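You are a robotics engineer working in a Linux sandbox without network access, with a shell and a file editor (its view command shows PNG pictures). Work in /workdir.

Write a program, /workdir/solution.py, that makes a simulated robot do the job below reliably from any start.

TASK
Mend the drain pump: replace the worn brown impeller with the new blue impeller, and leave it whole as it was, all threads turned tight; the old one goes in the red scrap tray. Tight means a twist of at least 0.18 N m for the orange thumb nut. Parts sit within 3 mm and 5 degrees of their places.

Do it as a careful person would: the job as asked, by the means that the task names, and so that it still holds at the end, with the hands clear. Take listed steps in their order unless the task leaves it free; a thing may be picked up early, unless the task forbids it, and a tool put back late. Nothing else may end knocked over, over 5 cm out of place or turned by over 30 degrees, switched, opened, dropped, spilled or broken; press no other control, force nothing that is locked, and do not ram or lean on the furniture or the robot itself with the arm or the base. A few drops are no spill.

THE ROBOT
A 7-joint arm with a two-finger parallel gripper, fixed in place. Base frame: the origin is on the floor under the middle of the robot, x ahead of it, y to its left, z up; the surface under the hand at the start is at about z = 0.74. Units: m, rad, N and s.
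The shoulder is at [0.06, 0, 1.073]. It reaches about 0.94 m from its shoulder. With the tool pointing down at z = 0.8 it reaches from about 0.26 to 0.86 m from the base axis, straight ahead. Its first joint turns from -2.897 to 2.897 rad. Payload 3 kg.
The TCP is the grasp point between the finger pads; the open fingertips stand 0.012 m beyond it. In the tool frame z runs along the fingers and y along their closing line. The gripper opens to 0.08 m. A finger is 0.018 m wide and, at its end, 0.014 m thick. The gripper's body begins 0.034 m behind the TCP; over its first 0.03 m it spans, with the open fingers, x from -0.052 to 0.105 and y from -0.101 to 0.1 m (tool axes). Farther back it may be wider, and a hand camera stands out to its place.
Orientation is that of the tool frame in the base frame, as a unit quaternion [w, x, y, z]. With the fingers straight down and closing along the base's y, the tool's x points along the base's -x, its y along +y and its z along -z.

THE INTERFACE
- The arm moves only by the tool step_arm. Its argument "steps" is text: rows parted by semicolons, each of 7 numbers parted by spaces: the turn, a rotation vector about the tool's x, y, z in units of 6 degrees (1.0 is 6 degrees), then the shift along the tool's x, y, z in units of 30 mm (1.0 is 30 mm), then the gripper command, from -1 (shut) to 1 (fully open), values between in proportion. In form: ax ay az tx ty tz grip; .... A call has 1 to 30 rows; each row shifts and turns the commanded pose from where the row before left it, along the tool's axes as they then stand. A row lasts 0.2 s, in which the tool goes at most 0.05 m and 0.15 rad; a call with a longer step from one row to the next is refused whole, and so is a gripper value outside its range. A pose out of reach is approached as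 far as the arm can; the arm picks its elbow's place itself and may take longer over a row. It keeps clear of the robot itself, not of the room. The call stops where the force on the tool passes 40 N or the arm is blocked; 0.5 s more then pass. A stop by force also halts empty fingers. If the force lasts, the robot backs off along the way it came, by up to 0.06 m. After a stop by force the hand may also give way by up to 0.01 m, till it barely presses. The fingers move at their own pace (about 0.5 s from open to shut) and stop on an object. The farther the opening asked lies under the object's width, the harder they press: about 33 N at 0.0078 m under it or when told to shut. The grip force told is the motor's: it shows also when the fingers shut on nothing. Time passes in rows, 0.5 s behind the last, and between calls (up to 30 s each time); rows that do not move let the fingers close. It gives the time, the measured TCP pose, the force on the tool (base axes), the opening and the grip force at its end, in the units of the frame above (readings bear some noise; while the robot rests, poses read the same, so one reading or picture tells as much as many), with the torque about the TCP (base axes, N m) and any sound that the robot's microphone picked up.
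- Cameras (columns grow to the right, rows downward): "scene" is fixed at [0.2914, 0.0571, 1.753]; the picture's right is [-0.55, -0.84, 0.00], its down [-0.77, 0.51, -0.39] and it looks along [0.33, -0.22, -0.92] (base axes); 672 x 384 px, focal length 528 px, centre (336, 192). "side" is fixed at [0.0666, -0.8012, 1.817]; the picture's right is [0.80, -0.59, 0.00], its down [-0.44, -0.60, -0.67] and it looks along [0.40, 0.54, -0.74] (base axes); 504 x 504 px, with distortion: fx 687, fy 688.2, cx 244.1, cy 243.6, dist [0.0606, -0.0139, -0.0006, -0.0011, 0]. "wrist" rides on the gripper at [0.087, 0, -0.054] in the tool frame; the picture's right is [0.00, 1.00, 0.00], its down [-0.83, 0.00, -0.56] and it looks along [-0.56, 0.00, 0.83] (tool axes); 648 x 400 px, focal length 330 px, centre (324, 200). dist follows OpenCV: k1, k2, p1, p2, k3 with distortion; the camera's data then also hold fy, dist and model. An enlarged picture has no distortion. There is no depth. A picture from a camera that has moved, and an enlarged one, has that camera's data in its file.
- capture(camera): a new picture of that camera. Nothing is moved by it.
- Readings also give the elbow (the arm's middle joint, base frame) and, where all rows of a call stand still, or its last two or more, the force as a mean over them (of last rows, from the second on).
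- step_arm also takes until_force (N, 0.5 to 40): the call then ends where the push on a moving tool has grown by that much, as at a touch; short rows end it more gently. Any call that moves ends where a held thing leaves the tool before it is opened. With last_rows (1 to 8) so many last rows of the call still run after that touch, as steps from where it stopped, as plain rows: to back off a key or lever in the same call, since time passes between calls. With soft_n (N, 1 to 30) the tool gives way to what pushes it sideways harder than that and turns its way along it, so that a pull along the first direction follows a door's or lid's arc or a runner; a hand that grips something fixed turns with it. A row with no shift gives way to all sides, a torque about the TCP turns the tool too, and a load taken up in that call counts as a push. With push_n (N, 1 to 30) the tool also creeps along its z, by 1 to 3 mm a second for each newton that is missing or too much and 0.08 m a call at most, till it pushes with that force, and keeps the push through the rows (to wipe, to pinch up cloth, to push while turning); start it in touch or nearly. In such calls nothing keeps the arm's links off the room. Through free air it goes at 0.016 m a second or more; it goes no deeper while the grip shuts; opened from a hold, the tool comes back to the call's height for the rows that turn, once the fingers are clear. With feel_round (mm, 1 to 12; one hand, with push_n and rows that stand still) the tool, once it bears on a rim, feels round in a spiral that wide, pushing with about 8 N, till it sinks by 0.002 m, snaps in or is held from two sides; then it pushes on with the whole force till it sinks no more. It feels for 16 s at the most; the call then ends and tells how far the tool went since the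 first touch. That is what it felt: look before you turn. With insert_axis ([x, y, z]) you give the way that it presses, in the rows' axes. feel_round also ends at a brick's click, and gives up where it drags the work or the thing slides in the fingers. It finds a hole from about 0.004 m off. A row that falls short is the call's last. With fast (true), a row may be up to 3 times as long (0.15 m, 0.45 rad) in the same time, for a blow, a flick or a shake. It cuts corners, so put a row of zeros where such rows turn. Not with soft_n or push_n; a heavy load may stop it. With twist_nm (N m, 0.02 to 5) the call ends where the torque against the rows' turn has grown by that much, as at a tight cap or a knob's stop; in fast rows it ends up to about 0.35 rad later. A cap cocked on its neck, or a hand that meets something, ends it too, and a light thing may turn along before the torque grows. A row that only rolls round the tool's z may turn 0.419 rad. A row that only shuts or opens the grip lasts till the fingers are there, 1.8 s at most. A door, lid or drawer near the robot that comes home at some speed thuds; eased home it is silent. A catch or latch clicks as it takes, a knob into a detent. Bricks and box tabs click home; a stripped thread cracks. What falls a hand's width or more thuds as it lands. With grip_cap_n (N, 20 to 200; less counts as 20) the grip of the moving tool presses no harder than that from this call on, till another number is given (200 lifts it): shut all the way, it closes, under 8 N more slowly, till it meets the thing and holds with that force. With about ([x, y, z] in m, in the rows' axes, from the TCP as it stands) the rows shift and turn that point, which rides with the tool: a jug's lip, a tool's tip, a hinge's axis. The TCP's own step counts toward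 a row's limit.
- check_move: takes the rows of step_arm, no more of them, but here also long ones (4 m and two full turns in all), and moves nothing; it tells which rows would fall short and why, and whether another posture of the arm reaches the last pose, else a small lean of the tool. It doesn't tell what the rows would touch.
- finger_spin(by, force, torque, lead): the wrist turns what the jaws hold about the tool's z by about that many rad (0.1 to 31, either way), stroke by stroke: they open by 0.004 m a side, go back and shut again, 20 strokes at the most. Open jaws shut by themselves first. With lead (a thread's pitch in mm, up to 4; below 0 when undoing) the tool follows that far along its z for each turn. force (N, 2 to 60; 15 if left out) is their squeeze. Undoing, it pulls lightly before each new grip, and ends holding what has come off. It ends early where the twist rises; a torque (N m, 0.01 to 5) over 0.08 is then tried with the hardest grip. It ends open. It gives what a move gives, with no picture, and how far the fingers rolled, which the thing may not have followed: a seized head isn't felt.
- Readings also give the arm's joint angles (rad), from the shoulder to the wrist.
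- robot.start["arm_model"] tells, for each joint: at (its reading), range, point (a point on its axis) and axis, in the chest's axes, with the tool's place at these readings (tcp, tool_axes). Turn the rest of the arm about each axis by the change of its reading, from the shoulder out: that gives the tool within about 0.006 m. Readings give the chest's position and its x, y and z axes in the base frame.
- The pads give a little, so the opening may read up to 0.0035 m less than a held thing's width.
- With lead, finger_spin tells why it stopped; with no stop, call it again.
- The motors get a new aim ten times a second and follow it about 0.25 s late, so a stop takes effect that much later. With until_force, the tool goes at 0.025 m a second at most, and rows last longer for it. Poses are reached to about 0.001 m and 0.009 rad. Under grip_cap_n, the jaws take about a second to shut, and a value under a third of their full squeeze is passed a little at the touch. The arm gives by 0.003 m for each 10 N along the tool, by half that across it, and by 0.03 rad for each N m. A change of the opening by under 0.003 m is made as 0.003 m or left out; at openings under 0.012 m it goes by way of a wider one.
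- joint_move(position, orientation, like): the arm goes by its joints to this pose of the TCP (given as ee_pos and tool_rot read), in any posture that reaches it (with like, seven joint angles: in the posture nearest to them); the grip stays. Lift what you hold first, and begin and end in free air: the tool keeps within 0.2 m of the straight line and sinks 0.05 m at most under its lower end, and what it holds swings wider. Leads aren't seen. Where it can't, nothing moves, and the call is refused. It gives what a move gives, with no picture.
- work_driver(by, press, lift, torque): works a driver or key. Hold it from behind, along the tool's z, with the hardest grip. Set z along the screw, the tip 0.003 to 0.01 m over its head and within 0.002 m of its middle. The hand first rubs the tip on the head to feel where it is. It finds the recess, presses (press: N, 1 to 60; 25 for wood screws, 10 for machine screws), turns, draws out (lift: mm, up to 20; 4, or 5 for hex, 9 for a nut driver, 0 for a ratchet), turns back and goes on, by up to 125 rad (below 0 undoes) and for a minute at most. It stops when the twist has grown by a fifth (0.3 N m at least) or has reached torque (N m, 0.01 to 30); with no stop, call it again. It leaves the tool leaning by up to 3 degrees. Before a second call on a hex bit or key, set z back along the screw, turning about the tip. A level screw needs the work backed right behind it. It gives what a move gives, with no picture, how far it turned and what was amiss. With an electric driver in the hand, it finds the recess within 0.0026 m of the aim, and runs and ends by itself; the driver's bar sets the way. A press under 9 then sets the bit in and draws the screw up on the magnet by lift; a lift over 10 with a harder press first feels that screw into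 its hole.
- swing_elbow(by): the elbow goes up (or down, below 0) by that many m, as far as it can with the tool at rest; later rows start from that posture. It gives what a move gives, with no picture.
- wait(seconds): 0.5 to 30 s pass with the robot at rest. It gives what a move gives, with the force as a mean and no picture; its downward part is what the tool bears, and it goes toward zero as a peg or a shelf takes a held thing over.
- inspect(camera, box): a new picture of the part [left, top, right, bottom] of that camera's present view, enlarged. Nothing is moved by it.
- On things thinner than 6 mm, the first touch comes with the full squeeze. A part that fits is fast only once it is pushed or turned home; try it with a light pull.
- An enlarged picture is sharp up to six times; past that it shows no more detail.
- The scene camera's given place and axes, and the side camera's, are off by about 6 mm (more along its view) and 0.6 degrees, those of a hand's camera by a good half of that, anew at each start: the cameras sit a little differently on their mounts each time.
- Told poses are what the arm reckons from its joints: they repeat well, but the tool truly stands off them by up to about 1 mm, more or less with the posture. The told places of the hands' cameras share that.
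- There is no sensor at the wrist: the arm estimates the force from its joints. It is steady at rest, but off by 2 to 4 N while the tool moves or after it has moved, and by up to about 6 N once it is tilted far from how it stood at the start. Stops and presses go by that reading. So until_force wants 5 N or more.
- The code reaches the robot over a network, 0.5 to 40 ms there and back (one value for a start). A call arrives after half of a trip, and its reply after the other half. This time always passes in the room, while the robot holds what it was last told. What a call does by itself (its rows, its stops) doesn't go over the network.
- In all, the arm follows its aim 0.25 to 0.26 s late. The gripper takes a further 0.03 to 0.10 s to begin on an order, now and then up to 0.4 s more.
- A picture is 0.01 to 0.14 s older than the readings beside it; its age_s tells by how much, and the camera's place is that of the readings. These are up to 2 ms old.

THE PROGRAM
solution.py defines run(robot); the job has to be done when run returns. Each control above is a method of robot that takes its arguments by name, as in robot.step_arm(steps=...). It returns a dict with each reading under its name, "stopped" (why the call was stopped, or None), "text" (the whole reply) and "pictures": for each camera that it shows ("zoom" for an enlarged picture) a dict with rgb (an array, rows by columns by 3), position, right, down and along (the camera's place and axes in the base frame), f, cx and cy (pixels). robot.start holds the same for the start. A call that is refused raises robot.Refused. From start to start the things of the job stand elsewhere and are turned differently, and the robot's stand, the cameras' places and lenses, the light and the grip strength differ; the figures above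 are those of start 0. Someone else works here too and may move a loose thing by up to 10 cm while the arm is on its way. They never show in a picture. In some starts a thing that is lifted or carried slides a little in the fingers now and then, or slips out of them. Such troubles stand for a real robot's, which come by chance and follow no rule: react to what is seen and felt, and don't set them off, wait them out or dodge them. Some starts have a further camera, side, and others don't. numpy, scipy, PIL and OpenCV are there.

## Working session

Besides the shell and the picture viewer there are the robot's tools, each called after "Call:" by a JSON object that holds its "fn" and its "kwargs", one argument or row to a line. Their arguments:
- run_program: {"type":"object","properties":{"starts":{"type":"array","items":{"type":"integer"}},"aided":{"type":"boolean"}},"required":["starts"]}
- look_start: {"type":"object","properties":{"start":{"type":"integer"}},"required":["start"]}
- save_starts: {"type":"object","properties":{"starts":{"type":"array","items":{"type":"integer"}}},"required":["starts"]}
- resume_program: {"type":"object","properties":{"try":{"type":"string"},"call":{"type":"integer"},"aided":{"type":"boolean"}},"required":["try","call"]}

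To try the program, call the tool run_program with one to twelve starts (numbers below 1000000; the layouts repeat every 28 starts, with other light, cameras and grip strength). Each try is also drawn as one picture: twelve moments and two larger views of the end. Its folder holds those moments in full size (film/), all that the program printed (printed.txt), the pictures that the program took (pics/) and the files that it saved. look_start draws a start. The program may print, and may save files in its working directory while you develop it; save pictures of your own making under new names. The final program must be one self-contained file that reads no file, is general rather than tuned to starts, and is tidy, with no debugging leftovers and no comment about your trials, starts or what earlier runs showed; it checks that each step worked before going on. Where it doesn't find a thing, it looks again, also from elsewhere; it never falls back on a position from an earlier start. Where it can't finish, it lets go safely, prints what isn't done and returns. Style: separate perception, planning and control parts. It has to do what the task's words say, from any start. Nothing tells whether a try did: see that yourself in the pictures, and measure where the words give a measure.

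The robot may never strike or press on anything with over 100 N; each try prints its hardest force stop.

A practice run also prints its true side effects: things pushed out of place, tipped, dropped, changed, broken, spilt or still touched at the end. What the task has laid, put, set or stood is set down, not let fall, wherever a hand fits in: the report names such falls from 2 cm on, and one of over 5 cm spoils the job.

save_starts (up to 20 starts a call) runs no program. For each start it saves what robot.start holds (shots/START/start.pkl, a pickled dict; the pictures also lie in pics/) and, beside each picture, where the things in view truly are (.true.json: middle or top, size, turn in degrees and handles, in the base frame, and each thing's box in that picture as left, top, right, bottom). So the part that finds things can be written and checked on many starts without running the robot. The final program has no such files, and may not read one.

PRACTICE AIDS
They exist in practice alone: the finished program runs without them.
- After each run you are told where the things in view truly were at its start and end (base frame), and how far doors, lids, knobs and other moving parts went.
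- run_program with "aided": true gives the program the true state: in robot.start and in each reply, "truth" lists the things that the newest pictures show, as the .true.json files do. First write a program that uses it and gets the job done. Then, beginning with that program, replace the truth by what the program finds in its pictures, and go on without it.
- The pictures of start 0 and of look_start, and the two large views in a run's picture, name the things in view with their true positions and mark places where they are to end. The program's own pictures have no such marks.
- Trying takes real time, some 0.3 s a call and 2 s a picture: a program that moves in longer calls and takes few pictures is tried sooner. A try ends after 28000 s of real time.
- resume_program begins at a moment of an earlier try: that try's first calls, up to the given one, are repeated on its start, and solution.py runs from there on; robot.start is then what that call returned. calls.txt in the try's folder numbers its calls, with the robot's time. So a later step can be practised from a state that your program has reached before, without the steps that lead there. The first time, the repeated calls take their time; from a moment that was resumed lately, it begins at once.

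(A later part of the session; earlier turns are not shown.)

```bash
        self.tray = self.search("scrap tray", origin(self.pump if self.tray is None else self.tray), scrap_tray)

    def survey(self):
        """Find the pump, calibrate the camera on it, and map the table."""
        scene = View(self.robot.capture(camera="scene")["pictures"]["scene"])
        hint = spot_pump(scene, self.pump_model(), self.nuts)
        self.find_pump(origin(hint.frame) if hint else scene.ground(scene.centre, TABLE))
        self.eyes.wood = wood_colour(self.eyes.look(), origin(self.pump))
        views = []
        for hand in calibration_poses(self.pump):
            self.travel(hand)
            views.append(self.eyes.look(origin(self.pump) + 0.1 * UP, 0.08))
        correction, self.pump = calibrate(views, self.pump_model(), self.pump)
        if not all(judge(view, self.pump_model(), self.pump, []).edges > 0.7 for view in views):
            raise Setback("the views of the pump do not agree")
        self.eyes.correction = correction
        self.bench = Bench(origin(self.pump))
        middle = origin(self.pump) - 0.08 * ray(heading(origin(self.pump)))
        for turn_by in (2.9, 1.5, 0, -1.5):
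            self.travel(within_reach(hand_pose(at_height(middle, LOOKOUT), heading(middle) + turn_by)))
            view = self.eyes.look()
            self.bench.add(view)
            if self.tray is None:
                self.tray = scrap_tray(view)
            if self.spare.frame is None and (fit := self.spot_item(view, self.spare, origin(self.pump))):
                self.spare.frame = fit.frame

    # ---- taking hold ---------------------------------------------------------

    def straddle(self, hand, opening):
        """Bring the open fingers down to a pose."""
        self.arm.jaws(opening)
        above = shifted(hand, 0.028 * UP)
        self.move(above, step=0.03)
        self.move(above)
        if self.lower(hand, 8) > 2 * MM:
            raise Setback("the fingers met something on their way down")
        self.settle(hand)

    def reach_fitted(self, item, yaw):
        """Put the open fingers round a fitted item; returns how far above its seat it stands."""
        self.hover(hand_pose(origin(self.pump @ item.seat), yaw))
        view = self.eyes.look(origin(self.pump) + 0.09 * UP, 0.09)
        item.fitted = item.part is not NUT
        item.frame = self.pump @ item.seat
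        try:
            self.see_pump(view)
        finally:
            item.fitted = True
        if self.see_seated(view, item) is None:
            item.fitted = False
            raise Setback(f"the {item.part.name} is not on its seat")
        self.straddle(hand_pose(origin(item.frame) + item.part.grip * UP, yaw), item.part.opening)
        view = self.eyes.look()
        fit = refine(view, item.part.solids, item.frame, freedom((0.001, 0.001, 0.0001), (0, 0, 0.05)),
                     self.surroundings(item), REACHES[1:])
        if fit.good:
            item.frame = fit.frame
            self.settle(hand_pose(origin(item.frame) + item.part.grip * UP, yaw))
        return item.frame[2, 3] - (self.pump @ item.seat)[2, 3]

    def reach_loose(self, item):
        """Put the open fingers round a loose item, wherever it has got to."""
        part = item.part
        opening = max(part.opening, 0.04)
        for attempt in range(3):
            if attempt or item.frame is None:
                self.find_item(item)
            hand = self.bench.clearest(grips_of(item), opening, self.surroundings(item))
            if hand is None:
                continue
            self.hover(hand)
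            offset = inverse(item.frame) @ hand
            if self.see_loose(self.eyes.look(origin(item.frame) + 0.01 * UP, part.radius + 0.03), item, 0.015):
                break
        else:
            raise Setback(f"there is no way to take the {part.name}")

        def on_item():
            yaw = yaw_of(item.frame @ offset if part is COVER else hand)
            return hand_pose(apply(item.frame, part.grip * UP), yaw, lean_of(hand))

        self.straddle(on_item(), opening)
        if not self.see_loose(self.eyes.look(), item, 0.005):
            raise Setback(f"the {part.name} is not between the fingers")
        self.settle(on_item())

    def take(self, item):
        """Close the fingers on an item."""
        self.arm.jaws(item.part.squeeze, grip_cap_n=200)
        if abs(self.arm.gap - item.part.width) > 0.006:
            raise Setback(f"the fingers did not close on the {item.part.name}")
        item.grip = inverse(self.arm.pose) @ item.frame
        self.held, item.fitted = item, False

    def draw_off(self, item):
        """Lift the held item gently off the pump; returns False if it holds on."""
        start = self.arm.pose
        if self.move(shifted(start, 0.008 * UP), step=0.002, until_force=7):
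            self.move(start)
            self.arm.jaws(item.part.opening)
            self.held, item.fitted = None, True
            return False
        self.move(shifted(start, 0.028 * UP), step=0.01)
        return True

    def unscrew(self, nut):
        stud = origin(self.pump @ nut.seat)
        height = self.reach_fitted(nut, heading(stud) + MIDDLE_YAW - STROKE / 2)
        lead = THREAD_PITCH * STROKE / (2 * np.pi)
        rise = 0.0
        for _ in range(max(2, int(np.ceil((THREAD_LENGTH + MM - height) / lead)))):
            self.arm.regrip(STROKE / 2, rise, grip_cap_n=200)
            if self.arm.send(self.arm.roll_rows(-STROKE)):
                raise Setback("the nut does not turn")
            rise = np.clip(THREAD_LENGTH - height, 0, lead)
            height += rise
        nut.frame = pose(at_height(origin(self.arm.pose), stud[2] + THREAD_LENGTH))

    def hold(self, item):
        """Have the item in the fingers, above the pump's height, and know how it sits there."""
        if self.held is not item:
            if not item.fitted:
                self.reach_loose(item)
                self.take(item)
                self.move(shifted(self.arm.pose, 0.015 * UP), step=0.008)
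            else:
                if item.part is NUT:
                    self.unscrew(item)
                else:
                    self.reach_fitted(item, yaw_between_studs(self.pump))
                self.take(item)
                if not self.draw_off(item):
                    raise Setback(f"the {item.part.name} does not come off")
        self.rise()
        self.see_load(self.eyes.look())

    # ---- putting down --------------------------------------------------------

    def release(self):
        item, self.held = self.held, None
        self.arm.jaws(item.part.opening)
        self.move(shifted(self.arm.pose, 0.03 * UP), step=0.015)

    def set_down(self, place, ground):
        """Stand the held item on a place that shows the colour of the ground."""
        item = self.held
        part = item.part
        hand = self.bench.clearest(settings_of(item, place), part.opening, self.surroundings(item))
        if hand is None:
            self.bench.strike_out(place, 0.01)
            raise Setback(f"there is no room to set the {part.name} down")
        goal = hand @ item.grip
        self.hover(hand)
        view = self.eyes.look()
        self.see_load(view)
        if ground_share(view, place, part.radius + 0.006, ground, self.load() + self.surroundings(item)) < 0.8:
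            self.bench.strike_out(place, part.radius)
            raise Setback(f"the place for the {part.name} is taken")
        hand = shifted(hand, origin(goal) - origin(hand @ item.grip))
        self.move(shifted(hand, 0.018 * UP), step=0.03)
        if self.lower(hand, 5, slack=0.003) > 0.012:
            self.bench.strike_out(place, part.radius)
            raise Setback(f"the {part.name} met something on its way down")
        goal = self.arm.pose @ item.grip
        item.frame = pose(at_height(origin(goal), place[2])) @ spin(bearing(goal[:3, 0]))
        self.release()
        self.rise(self.arm.pose[2, 3] + 0.05)
        if not self.see_loose(self.eyes.look(origin(item.frame) + 0.01 * UP, part.radius + 0.03), item, 0.012):
            raise Setback(f"the {part.name} does not stand where it was put")

    def park(self, item):
        self.hold(item)
        place = self.bench.parking(item.part, self.pump, self.loose())
        if place is None:
            raise Setback(f"there is no free place for the {item.part.name}")
        self.set_down(place, "wood")

    def scrap(self, item):
        self.hold(item)
        self.find_tray()
        self.set_down(place_in_tray(self.tray, item.part), "red")
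        if not self.in_tray(item):
            raise Setback(f"the {item.part.name} is not in the scrap tray")

    def in_tray(self, item):
        return bool(np.all(np.abs(origin(inverse(self.tray) @ item.frame)[:2]) < TRAY_INSIDE / 2 - 0.012))

    # ---- fitting -------------------------------------------------------------

    def sits_well(self, item):
        """Whether the held item is straight and deep enough in the fingers to be fitted."""
        point, axis = apply(item.grip, item.part.grip * UP), item.grip[:3, 2]
        return np.hypot(*axis[:2]) < 0.05 and abs(point[0]) < 0.003 and -0.003 < point[2] < 0.005

    def hand_over_seat(self, item, yaw, height):
        """The pose at which the held item is over its seat, with its foot at a height above the table."""
        seat = self.pump @ item.seat
        hand = hand_pose(origin(seat), yaw)
        if item.part is COVER:
            hand = turned(hand, wrap(bearing(seat[:3, 0]) - bearing((hand @ item.grip)[:3, 0]), 2 * np.pi / 3) * UP,
                          origin(seat))
        return shifted(hand, at_height(origin(seat), TABLE + height) - origin(hand @ item.grip))

    def insert(self, item):
        """Put an item on its seat; a nut as far as it goes without turning."""
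        part = item.part
        self.hold(item)
        stud = origin(self.pump @ item.seat)
        yaw = yaw_facing_in(self.pump, stud) if part is NUT else yaw_between_studs(self.pump)
        self.hover(hand_pose(stud, yaw))
        for height in (part.entry + 0.012, part.entry + 0.003, part.entry + 0.003):
            view = self.eyes.look()
            self.see_load(view)
            if not self.sits_well(item):
                self.park(item)
                raise Setback(f"the {part.name} had slid in the fingers")
            self.see_pump(view)
            hand = self.hand_over_seat(item, yaw, height)
            self.move(hand, step=0.015) if self.arm.miss(hand) > 0.005 else None
            self.settle(hand)
        rest = part.seat + (THREAD_LENGTH if part is NUT else 0)
        if self.lower(self.hand_over_seat(item, yaw, rest), 5, slack=0.002) > 1.5 * MM:
            self.move(hand, step=0.01)
            raise Setback(f"the {part.name} did not go down on its seat")
        item.frame = self.arm.pose @ item.grip
        if part is NUT:
            self.arm.jaws(part.opening)
            self.held, item.fitted = None, True
            return
        self.release()
        self.rise()
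        view = self.eyes.look(origin(self.pump) + 0.09 * UP, 0.07)
        self.see_pump(view)
        height = self.see_seated(view, item)
        item.fitted = height is not None
        if height is None or height > 1.8 * MM:
            raise Setback(f"the {part.name} does not sit right")

    def screw_down(self, nut):
        """Run a nut down its stud until it holds the twist."""
        stud = origin(self.pump @ nut.seat)
        height = self.see_seated(self.eyes.look(), nut) if self.arm.pose[2, 3] < CRUISE - 0.02 else None
        if height is None:
            height = self.reach_fitted(nut, yaw_facing_in(self.pump, stud))
        self.settle(hand_pose(origin(nut.frame) + NUT.grip * UP, yaw_of(self.arm.pose)))
        lead = THREAD_PITCH * STROKE / (2 * np.pi)
        for _ in range(18):
            press = np.clip(height, 0, lead)
            height -= press
            self.arm.regrip(-STROKE / 2, press=press, grip_cap_n=TIGHTENING_GRIP)
            stop = self.arm.send(self.arm.roll_rows(STROKE, ROLL_STEP if height > 0 else 0.2), twist_nm=TIGHT + 0.04)
            if stop == "twist":
                loaded = self.arm.twist
                self.arm.jaws(NUT.opening)
                if loaded - self.arm.twist > TIGHT:
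                    return
            elif stop:
                raise Setback("the hand was stopped while it turned the nut")
        raise Setback("the nut does not get tight")

    def fasten(self, nut):
        if not nut.fitted:
            self.insert(nut)
        self.screw_down(nut)
        self.rise()
        view = self.eyes.look(origin(self.pump) + 0.09 * UP, 0.09)
        self.see_pump(view)
        height = self.see_seated(view, nut)
        if height is None or height > 1.5 * MM:
            self.park(nut)
            raise Setback("the nut was tight before it was down")

    # ---- the whole -----------------------------------------------------------

    def steps(self):
        yield "find the pump", self.survey, ()
        for number, nut in enumerate(self.nuts, 1):
            yield f"take off nut {number}", self.park, (nut,)
        yield "take off the cover", self.park, (self.cover,)
        yield "take out the seal ring", self.park, (self.ring,)
        yield "put the worn impeller in the scrap tray", self.scrap, (self.worn,)
        yield "fit the new impeller", self.insert, (self.spare,)
        yield "fit the seal ring", self.insert, (self.ring,)
        yield "fit the cover", self.insert, (self.cover,)
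        for number, nut in enumerate(self.nuts, 1):
            yield f"tighten nut {number}", self.fasten, (nut,)

    def back_off(self):
        if not self.held and self.arm.asked < self.arm.gap + 0.004:
            self.arm.jaws(self.arm.gap + 0.008)
        self.rise()

    def persist(self, step, arguments, tries=6):
        """Do a step, beginning it again after a setback; returns the last setback if it never worked."""
        trouble = None
        for _ in range(tries):
            try:
                if trouble:
                    self.back_off()
                step(*arguments)
                return None
            except Setback as setback:
                trouble = setback
        return trouble

    def withdraw(self):
        """Set down what is still held and lift the hand clear."""
        if self.held:
            self.persist(self.park, (self.held,), tries=2)
        self.persist(self.back_off, (), tries=2)
        self.persist(self.rise, (CRUISE + 0.05,), tries=2)


def run(robot):
    repair = Repair(robot)
    steps = list(repair.steps())
    for index, (name, step, arguments) in enumerate(steps):
        trouble = repair.persist(step, arguments)
        if trouble:
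            repair.withdraw()
            print(f"Stopped: {trouble}. Not done: " + "; ".join(name for name, _, _ in steps[index:]) + ".")
            return
    repair.withdraw()
    print("The impeller is replaced, the nuts are tight and the worn impeller is in the scrap tray.")
E
cat > dev/trace.py <<'E'


# ---- development tracing (not part of the final program) ----
import pickle as _pk, time as _tm, traceback as _tb
_log = open('log.txt', 'w'); _S = dict(n=0, t=0.0, truth=[], views=[], depth=0, call=0)
def _p(*a):
    _log.write('%6.1f c%d ' % (_S['t'], _S['call']) + ' '.join(str(x) for x in a) + '\n'); _log.flush()
def _f(F):
    return '[%.1f %.1f %.1f y%.1f t%.1f]' % (*(origin(F) * 1000), np.degrees(bearing(F[:3, 0])), np.degrees(tilt_of(F)))
class _Robot:
    def __init__(s, r): s.r = r; s.start = r.start; s.Refused = r.Refused
    def __getattr__(s, name):
        def call(**k):
            out = getattr(s.r, name)(**k); _S['call'] += 1; _S['t'] = out.get('t', _S['t'])
            if name == 'step_arm':
                snd = [l for l in out['text'].split('\n') if 'sound' in l.lower() or 'thud' in l or 'crack' in l]
                _p('    arm', k['steps'].count(';') + 1, {a: b for a, b in k.items() if a != 'steps'} or '', out['ee_pos'], 'F', out['ft_force'], 'Mz', out['moment'][2], 'gap', out['finger_gap'], out['grip_force'], 'q7', out['joint angles'][6], 'STOP ' + out['stopped'][:70] if out['stopped'] else '', *snd)
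            if out.get('truth'): _S['truth'] = out['truth']
            return out
        return call
_look = Eyes.look
def _look2(self, *a):
    v = _look(self, *a); v.n = _S['call']
    _S['views'].append(dict(n=v.n, told=v.told, frame=v.frame, f=v.focal, centre=v.centre, wood=v.wood, hand=self.arm.pose, gap=self.arm.gap, truth=_S['truth'], fits=[], pump=_S['job'].pump, items=[(i.part.name, i.seat, i.fitted, i.frame, i.grip if i is _S['job'].held else None) for i in _S['job'].items]))
    cv2.imwrite('v%d.jpg' % v.n, v.rgb[:, :, ::-1].astype(np.uint8), [cv2.IMWRITE_JPEG_QUALITY, 97, cv2.IMWRITE_JPEG_SAMPLING_FACTOR, cv2.IMWRITE_JPEG_SAMPLING_FACTOR_444])
    _p('   look', v.n, 'f%.0f' % v.focal); return v
Eyes.look = _look2
def _wrapfit(name):
    g = globals()[name]
    def h(view, model, *a, **k):
        t = _tm.process_time(); r = g(view, model, *a, **k)
        what = model.name if isinstance(model, Part) else len(model)
        _p('   ', name, what, 'none' if r is None else '%s e%.2f c%.2f' % (_f(r.frame), r.edges, r.colour), '%.1fs' % (_tm.process_time() - t))
        if r is not None and _S['views']: _S['views'][-1]['fits'].append((name, what, r.frame))
        return r
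    globals()[name] = h
for _n in ('spot_pump', 'track', 'on_support', 'on_seat', 'in_fingers'): _wrapfit(_n)
def _truth(item):
    key = {'thumb nut': 'nut', 'cover': 'cover', 'seal ring': 'seal', 'worn impeller': 'brown', 'new impeller': 'blue imp', 'pump': 'pump body'}[item]
    return [(t['centre'], t['yaw'], t['tilt']) for t in _S['truth'] if key in t['name'] and 'centre' in t]
def _wrapjob(name):
    g = getattr(Repair, name)
    def h(self, *a, **k):
        _S['job'] = self; item = next((x for x in a if isinstance(x, Item)), self.held)
        if name not in ('see_pump', 'see_load', 'see_seated'): _p('>', name, item.part.name if item else '')
        try: r = g(self, *a, **k)
        except Setback as e:
            if not hasattr(e, 'said'): e.said = 1; _p('!! SETBACK in', name, e, _truth(item.part.name) if item else '')
            raise
        if name == 'see_load':
            G = item.grip; _p('   LOAD', item.part.name, np.round(apply(G, item.part.grip * UP) * 1000, 2), 'tilt', np.round(np.degrees(G[:2, 2]), 1), _truth(item.part.name) if item.part is not NUT else '')
        if name == 'see_pump': _p('   PUMP', _f(self.pump), _truth('pump'))
        if name == 'see_seated': _p('   SEAT', item.part.name, r if r is None else round(r * 1000, 2))
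        if name == 'survey':
            C = self.eyes.correction; _p('CAL', np.round(origin(C) * 1000, 2), np.round(np.degrees(rotvec_of(C[:3, :3])), 2), 'wood', np.round(self.eyes.wood, 2), 'pump', _f(self.pump), 'tray', None if self.tray is None else _f(self.tray), 'spare', None if self.spare.frame is None else _f(self.spare.frame))
            cv2.imwrite('bench.png', self.bench.bare.reshape(self.bench.shape)[::-1, ::-1].astype(np.uint8) * 255)
        return r
    setattr(Repair, name, h)
for _n in 'survey find_pump find_item find_tray reach_fitted reach_loose take draw_off unscrew set_down park scrap insert screw_down fasten see_pump see_load see_seated back_off withdraw'.split(): _wrapjob(_n)
_run = run
def run(robot):
    try: _run(_Robot(robot))
    except Exception:
        _p('!! CRASH', _tb.format_exc()); raise
    finally:
        _pk.dump(_S['views'], open('views.pkl', 'wb')); _p('END cpu %.0f' % _tm.process_time())
E
cat > build.sh <<'E'
#!/bin/bash
cd /workdir; cat src/[a-f]_*.py > solution.py
[ "$1" = dev ] && cat dev/trace.py >> solution.py
python3 -m py_compile solution.py && wc -l solution.py
E
chmod +x build.sh; ./build.sh dev; python3 -m pyflakes solution.py 2>&1 | head
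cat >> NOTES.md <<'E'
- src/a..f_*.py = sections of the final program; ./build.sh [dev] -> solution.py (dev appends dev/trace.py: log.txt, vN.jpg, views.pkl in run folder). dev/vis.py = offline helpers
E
```

```text
/dev/vda        252G  2.0G   80G   3% /
543M	runs
000_scene.json
000_scene.png
000_side.json
000_side.png
000_wrist.json
000_wrist.png
002_wrist.json
002_wrist.png
{"position": [0.2635, 0.6137, 0.976], "right": [0.0855, 0.9963, 0.004], "down": [0.8292, -0.0733, 0.5541], "along": [0.5524, -0.0442, -0.8324], "f": 412.4, "cx": 329.6, "cy": 197.5, "age_s": 0.018}{"position": [0.3631, 0.5192, 1.0238], "right": [-0.9864, -0.1644, -0.0012], "down": [-0.1364, 0.8139, 0.5647], "along": [-0.0918, 0.5572, -0.8252], "f": 517.5, "cx": 327.9, "cy": 274.5, "age_s": 0.024}{"position": [0.4352, 0.6209, 0.9728], "right": [0.1746, -0.9846, 0.0066], "down": [-0.8139, -0.1405,
1545 solution.py
python3.13: No module named pyflakes
```

```bash
cd /workdir && cat build.sh && wc -l src/*.py dev/trace.py solution.py
```

```text
#!/bin/bash
cd /workdir; cat src/[a-f]_*.py > solution.py
[ "$1" = dev ] && cat dev/trace.py >> solution.py
python3 -m py_compile solution.py && wc -l solution.py
   241 src/a_geometry.py
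   107 src/b_models.py
   355 src/c_perception.py
   165 src/d_planning.py
   115 src/e_control.py
   496 src/f_job.py
    66 dev/trace.py
  1545 solution.py
  3090 total
```

```bash
cd /workdir && cat src/a_geometry.py src/b_models.py
```

```text
"""Replace the impeller of a drain pump.

The pump is taken apart (three thumb nuts, cover, seal ring, worn impeller) and
put together again round the new impeller. Every part is found by fitting a
model of its edges to pictures of the hand camera, both where it lies and in the
fingers, and every step is checked before the next one begins.

Sections: geometry, models, perception, planning, control, the job.
Units are m, rad, N and s; poses are 4 x 4 matrices in the base frame.
"""
import copy
from dataclasses import dataclass
from functools import cached_property
from typing import NamedTuple

import cv2
import numpy as np
from scipy import ndimage
from scipy.spatial.transform import Rotation

MM = 0.001
X, Y, UP = np.eye(3)
TABLE = 0.74


# =============================================================================
# Geometry
# =============================================================================

def turn(rotvec):
    return Rotation.from_rotvec(rotvec).as_matrix()


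def rotvec_of(matrix):
    return Rotation.from_matrix(matrix).as_rotvec()


def pose(position=(0, 0, 0), rotation=None):
    result = np.eye(4)
    result[:3, 3] = position
    if rotation is not None:
        result[:3, :3] = rotation
    return result


def spin(yaw):
    return pose(rotation=turn(yaw * UP))


def inverse(frame):
    return np.linalg.inv(frame)


def apply(frame, points):
    return np.asarray(points) @ frame[:3, :3].T + frame[:3, 3]


def origin(frame):
    return frame[:3, 3].copy()


def shifted(frame, shift):
    return pose(shift) @ frame


def turned(frame, rotvec, about):
    return pose(about, turn(rotvec)) @ pose(-about) @ frame


def at_height(point, height):
    return np.array([point[0], point[1], height])


def ray(angle):
    return np.array([np.cos(angle), np.sin(angle), 0.0])


def bearing(vector):
    return float(np.arctan2(vector[1], vector[0]))


def tilt_of(frame):
    return float(np.arccos(np.clip(frame[2, 2], -1, 1)))


def unit(vector):
    return vector / (np.linalg.norm(vector, axis=-1, keepdims=True) + 1e-12)


def wrap(angle, period=2 * np.pi):
    return (angle + period / 2) % period - period / 2


def flat_distance(a, b):
    return float(np.hypot(a[0] - b[0], a[1] - b[1]))


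def lattice(*axes):
    return np.stack(np.meshgrid(*axes, indexing="ij"), -1).reshape(-1, len(axes))


def spread(low, high, step):
    return np.linspace(low, high, int(np.ceil((high - low) / step - 1e-6)) + 1)


def hand_pose(position, yaw, lean=(0, 0, 0)):
    """Fingers down with the camera looking towards yaw, then leant by a level rotation vector."""
    return pose(position, turn(lean) @ turn(yaw * UP) @ np.diag([-1.0, 1.0, -1.0]))


def lean_of(hand):
    axis = np.cross(-UP, hand[:3, 2])
    return unit(axis) * np.arctan2(np.linalg.norm(axis), -hand[2, 2])


def yaw_of(hand):
    return bearing(turn(-lean_of(hand)) @ -hand[:3, 0])


def _slab(start, step, low, high):
    step = np.where(np.abs(step) < 1e-12, 1e-12, step)
    a, b = (low - start) / step, (high - start) / step
    return np.minimum(a, b), np.maximum(a, b)


def _line(a, b, spacing):
    count = max(2, int(np.linalg.norm(b - a) / spacing))
    share = (np.arange(count)[:, None] + 0.5) / count
    return a + share * (b - a), np.tile(unit(b - a), (count, 1))


def _circle(radius, height, spacing):
    angle = np.linspace(0, 2 * np.pi, max(12, int(2 * np.pi * radius / spacing)), endpoint=False)
    cos, sin = np.cos(angle), np.sin(angle)
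    return np.c_[radius * cos, radius * sin, height + 0 * cos], np.c_[-sin, cos, 0 * cos]


class Solid:
    """A piece of a model. 'show' names those of its edges that pictures can be matched to."""

    SKIN = 0.2 * MM     # solids are shrunk by this much so as not to hide their own edges

    def __init__(self, show, colour):
        self.place, self.show, self.colour = np.eye(4), show.split(), colour


class Tube(Solid):
    """An upright cylinder, with or without a bore. Sizes are given in mm."""

    def __init__(self, radius, low, high, bore=0.0, x=0.0, show="top bottom sides", colour=None):
        super().__init__(show, colour)
        self.radius, self.low, self.high, self.bore = np.array([radius, low, high, bore]) * MM
        self.place = pose(x * MM * X)

    def edges(self, eye, spacing):
        for name, radius, height in (("top", self.radius, self.high), ("bottom", self.radius, self.low),
                                     ("mouth", self.bore, self.high), ("outlet", self.bore, self.low)):
            if name in self.show:
                yield _circle(radius, height, spacing)
        distance = np.hypot(*eye[:2])
        if "sides" in self.show and distance > 1.5 * self.radius:
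            for sign in (-1, 1):
                foot = self.radius * ray(bearing(eye) + sign * np.arccos(self.radius / distance))
                yield _line(foot + self.low * UP, foot + self.high * UP, spacing)

    def surface(self, spacing):
        radii = spread(self.bore, self.radius, spacing)
        heights = spread(self.low - self.SKIN, self.high + self.SKIN, spacing)
        circles = [(radius, height) for radius in (radii[1:] + radii[:-1]) / 2 for height in heights[[0, -1]]]
        circles += [(self.radius, height) for height in (heights[1:] + heights[:-1]) / 2]
        return np.concatenate([_circle(radius, height, spacing)[0] for radius, height in circles])

    @staticmethod
    def _chord(points, step, radius):
        a = np.sum(step[:, :2] ** 2, 1) + 1e-15
        b = np.sum(points[:, :2] * step[:, :2], 1)
        root = np.sqrt(np.maximum(b * b - a * (np.sum(points[:, :2] ** 2, 1) - radius ** 2), 0))
        return (-b - root) / a, (-b + root) / a

    def hides(self, points, eye):
        step = eye - points
        enter, leave = _slab(points[:, 2], step[:, 2], self.low - self.SKIN / 4, self.high + self.SKIN / 4)
        near, far = self._chord(points, step, self.radius - self.SKIN)
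        enter, leave = np.maximum(np.maximum(enter, near), 0), np.minimum(np.minimum(leave, far), 1)
        blocked = leave > enter
        if self.bore:
            near, far = self._chord(points, step, self.bore + self.SKIN)
            blocked &= (near > enter) | (far < leave)
        return blocked


class Box(Solid):
    """A box between two corners, given in mm."""

    def __init__(self, low, high, show="", colour=None):
        super().__init__(show, colour)
        self.low, self.high = np.minimum(low, high) * MM, np.maximum(low, high) * MM

    def edges(self, eye, spacing):
        (x0, y0, z0), (x1, y1, z1) = self.low, self.high
        corners = [(x0, y0), (x1, y0), (x1, y1), (x0, y1)]
        for name, height in (("top", z1), ("bottom", z0)):
            if name in self.show:
                for a, b in zip(corners, corners[1:] + corners[:1]):
                    yield _line(at_height(a, height), at_height(b, height), 1.5 * spacing)

    def surface(self, spacing):
        low, high = self.low - self.SKIN, self.high + self.SKIN
        points = lattice(*[spread(a, b, spacing) for a, b in zip(low, high)])
        return points[np.any(np.isclose(points, low) | np.isclose(points, high), 1)]

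    def hides(self, points, eye):
        skin = self.SKIN * np.array([1, 1, -0.25])
        enter, leave = _slab(points, eye - points, self.low + skin, self.high - skin)
        return np.minimum(leave.min(1), 1) > np.maximum(enter.max(1), 0)


def moved(solids, frame):
    copies = [copy.copy(solid) for solid in solids]
    for solid in copies:
        solid.place = frame @ solid.place
    return copies


def around(solids, angles):
    return [solid for angle in angles for solid in moved(solids, spin(angle))]


def surface_of(solids, spacing):
    return np.concatenate([apply(solid.place, solid.surface(spacing)) for solid in solids])


def hidden_by(solids, points, eye):
    """Which points lie behind one of the solids, or on the seam where two of them join."""
    hidden = np.zeros(len(points), bool)
    for solid in solids:
        back = inverse(solid.place)
        hidden |= solid.hides(apply(back, points), apply(back, eye))
    return hidden


# =============================================================================
# Models
# =============================================================================

STUD_ANGLES = np.radians([90, 210, 330])
STUD_CIRCLE = 52 * MM
STUD_TIP = 101 * MM
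PUMP_TOP = 125 * MM
TRAY_FLOOR = 4 * MM
SUPPORTS = np.array([0, TRAY_FLOOR, 8 * MM])     # heights of the table, a tray's floor and the base plate
TRAY_INSIDE = np.array([128, 108]) * MM

PUMP_BODY = [
    Box((-80, -65, 0), (80, 65, 8), "top"),                         # base plate
    Box((-17.4, -55.4, 10), (17.4, -30, 39), "top"),                # coil
    Box((-14, -52, 38), (14, -36, 39), colour="red"),
    Box((-24, -29, 8), (24, 24, 38)),                               # motor
    Tube(34, 50, 56.6, show="bottom"),                              # flange
    Tube(30.9, 56.6, 78.4, 25.2, show="top mouth sides"),           # housing
    Box((25, -11, 54), (78, 11, 76)),                               # outlet
] + around([
    Tube(4.9, 8, 50, x=52, show="sides"),                           # leg
    Tube(7.5, 50, 87, x=52),                                        # post
    Tube(2.7, 87, 101, x=52, show="top sides"),                     # stud
    Box((28, -2, 52), (46, 2, 72)),                                 # web
], STUD_ANGLES)

TRAY_WALLS = around([Box((66, -60, -4), (70, 60, 24)), Box((-70, 56, -4), (70, 60, 24))], [0, np.pi])


@dataclass(frozen=True, eq=False)
class Part:
    """A kind of loose part. Its frame is at the middle of its foot, with z along its axis."""
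    name: str
    colour: str
    solids: list
    radius: float
    height: float
    symmetry: int       # it looks the same so many times in a turn; 0 if it is round
    seat: float         # height of its foot above the table when it is fitted
    entry: float        # height at which its foot meets the pump when it is lowered
    grip: float         # height of the TCP above its foot
    width: float        # where it is gripped
    opening: float      # of the jaws round it
    squeeze: float      # opening asked for to hold it


def impeller(name, colour):
    solids = [Tube(22, 0, 2.5, show="top bottom", colour=colour),
              Tube(7, 2.5, 33.7, show="top sides", colour=colour)]
    solids += around([Box((6, -1.25, 2.5), (21.5, 1.25, 12.3), "top")], np.arange(4) * np.pi / 2)
    return Part(name, colour, solids, radius=0.022, height=0.034, symmetry=4, seat=0.0575, entry=0.079,
                grip=0.0355, width=0.014, opening=0.026, squeeze=0.0)


WORN = impeller("worn impeller", "brown")
SPARE = impeller("new impeller", "blue")
RING = Part("seal ring", "black",
            [Tube(28.8, 6, 15, 14.9, show="top bottom sides mouth", colour="black"),
             Tube(24.3, 0, 6, 14.9, show="outlet")],
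            radius=0.029, height=0.015, symmetry=0, seat=0.072, entry=0.079,
            grip=0.0205, width=0.0576, opening=0.070, squeeze=0.053)
COVER = Part("cover", "grey",
             [Tube(33, 0, 5, 10.25, show="top bottom", colour="grey"),
              Tube(14, 5, 38, 10.25, show="top sides mouth", colour="grey")]
             + around([Tube(10.5, 0, 5, 3.7, x=52, show="top bottom mouth outlet", colour="grey"),
                       Box((30, -8, 0), (46, 8, 5), "top")], STUD_ANGLES),
             radius=0.063, height=0.038, symmetry=3, seat=0.087, entry=STUD_TIP,
             grip=0.026, width=0.028, opening=0.045, squeeze=0.0)
NUT = Part("thumb nut", "orange",
           [Tube(12.63, 6.2, 16, 3.2, show="top bottom mouth", colour="orange"), Tube(7, 0, 6.2, 3.2, show="")],
           radius=0.013, height=0.016, symmetry=0, seat=0.092, entry=STUD_TIP,
           grip=0.018, width=0.0253, opening=0.033, squeeze=0.0)

THREAD_PITCH = 1 * MM
THREAD_LENGTH = 6 * MM      # a nut that is off its thread stands so high on the stud's plain end


def finger_solids(gap):
    """The fingers in the tool frame."""
    inner = gap / 2 / MM
    return [solid for side in (-1, 1) for solid in (
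        Box((-9.5, side * (inner + 0.5), -12), (9.5, side * (inner + 16), 12)),
        Box((-11, side * (inner + 3), -34), (11, side * (inner + 28), -6)))]


PALM = [Box((-52, -101, -64), (52, 101, -34)), Box((52, -30, -84), (107, 30, -34))]


@dataclass(eq=False)
class Item:
    """One loose part and what is known of it."""
    part: Part
    seat: np.ndarray            # its place in the pump's frame
    fitted: bool = True
    frame: np.ndarray = None    # where it was last seen
    grip: np.ndarray = None     # its place in the tool frame while it is held

    def solids(self, frame=None):
        return moved(self.part.solids, self.frame if frame is None else frame)


def new_item(part, stud_angle=None, fitted=True):
    offset = 0 * X if stud_angle is None else STUD_CIRCLE * ray(stud_angle)
    return Item(part, pose(offset + part.seat * UP), fitted)
```

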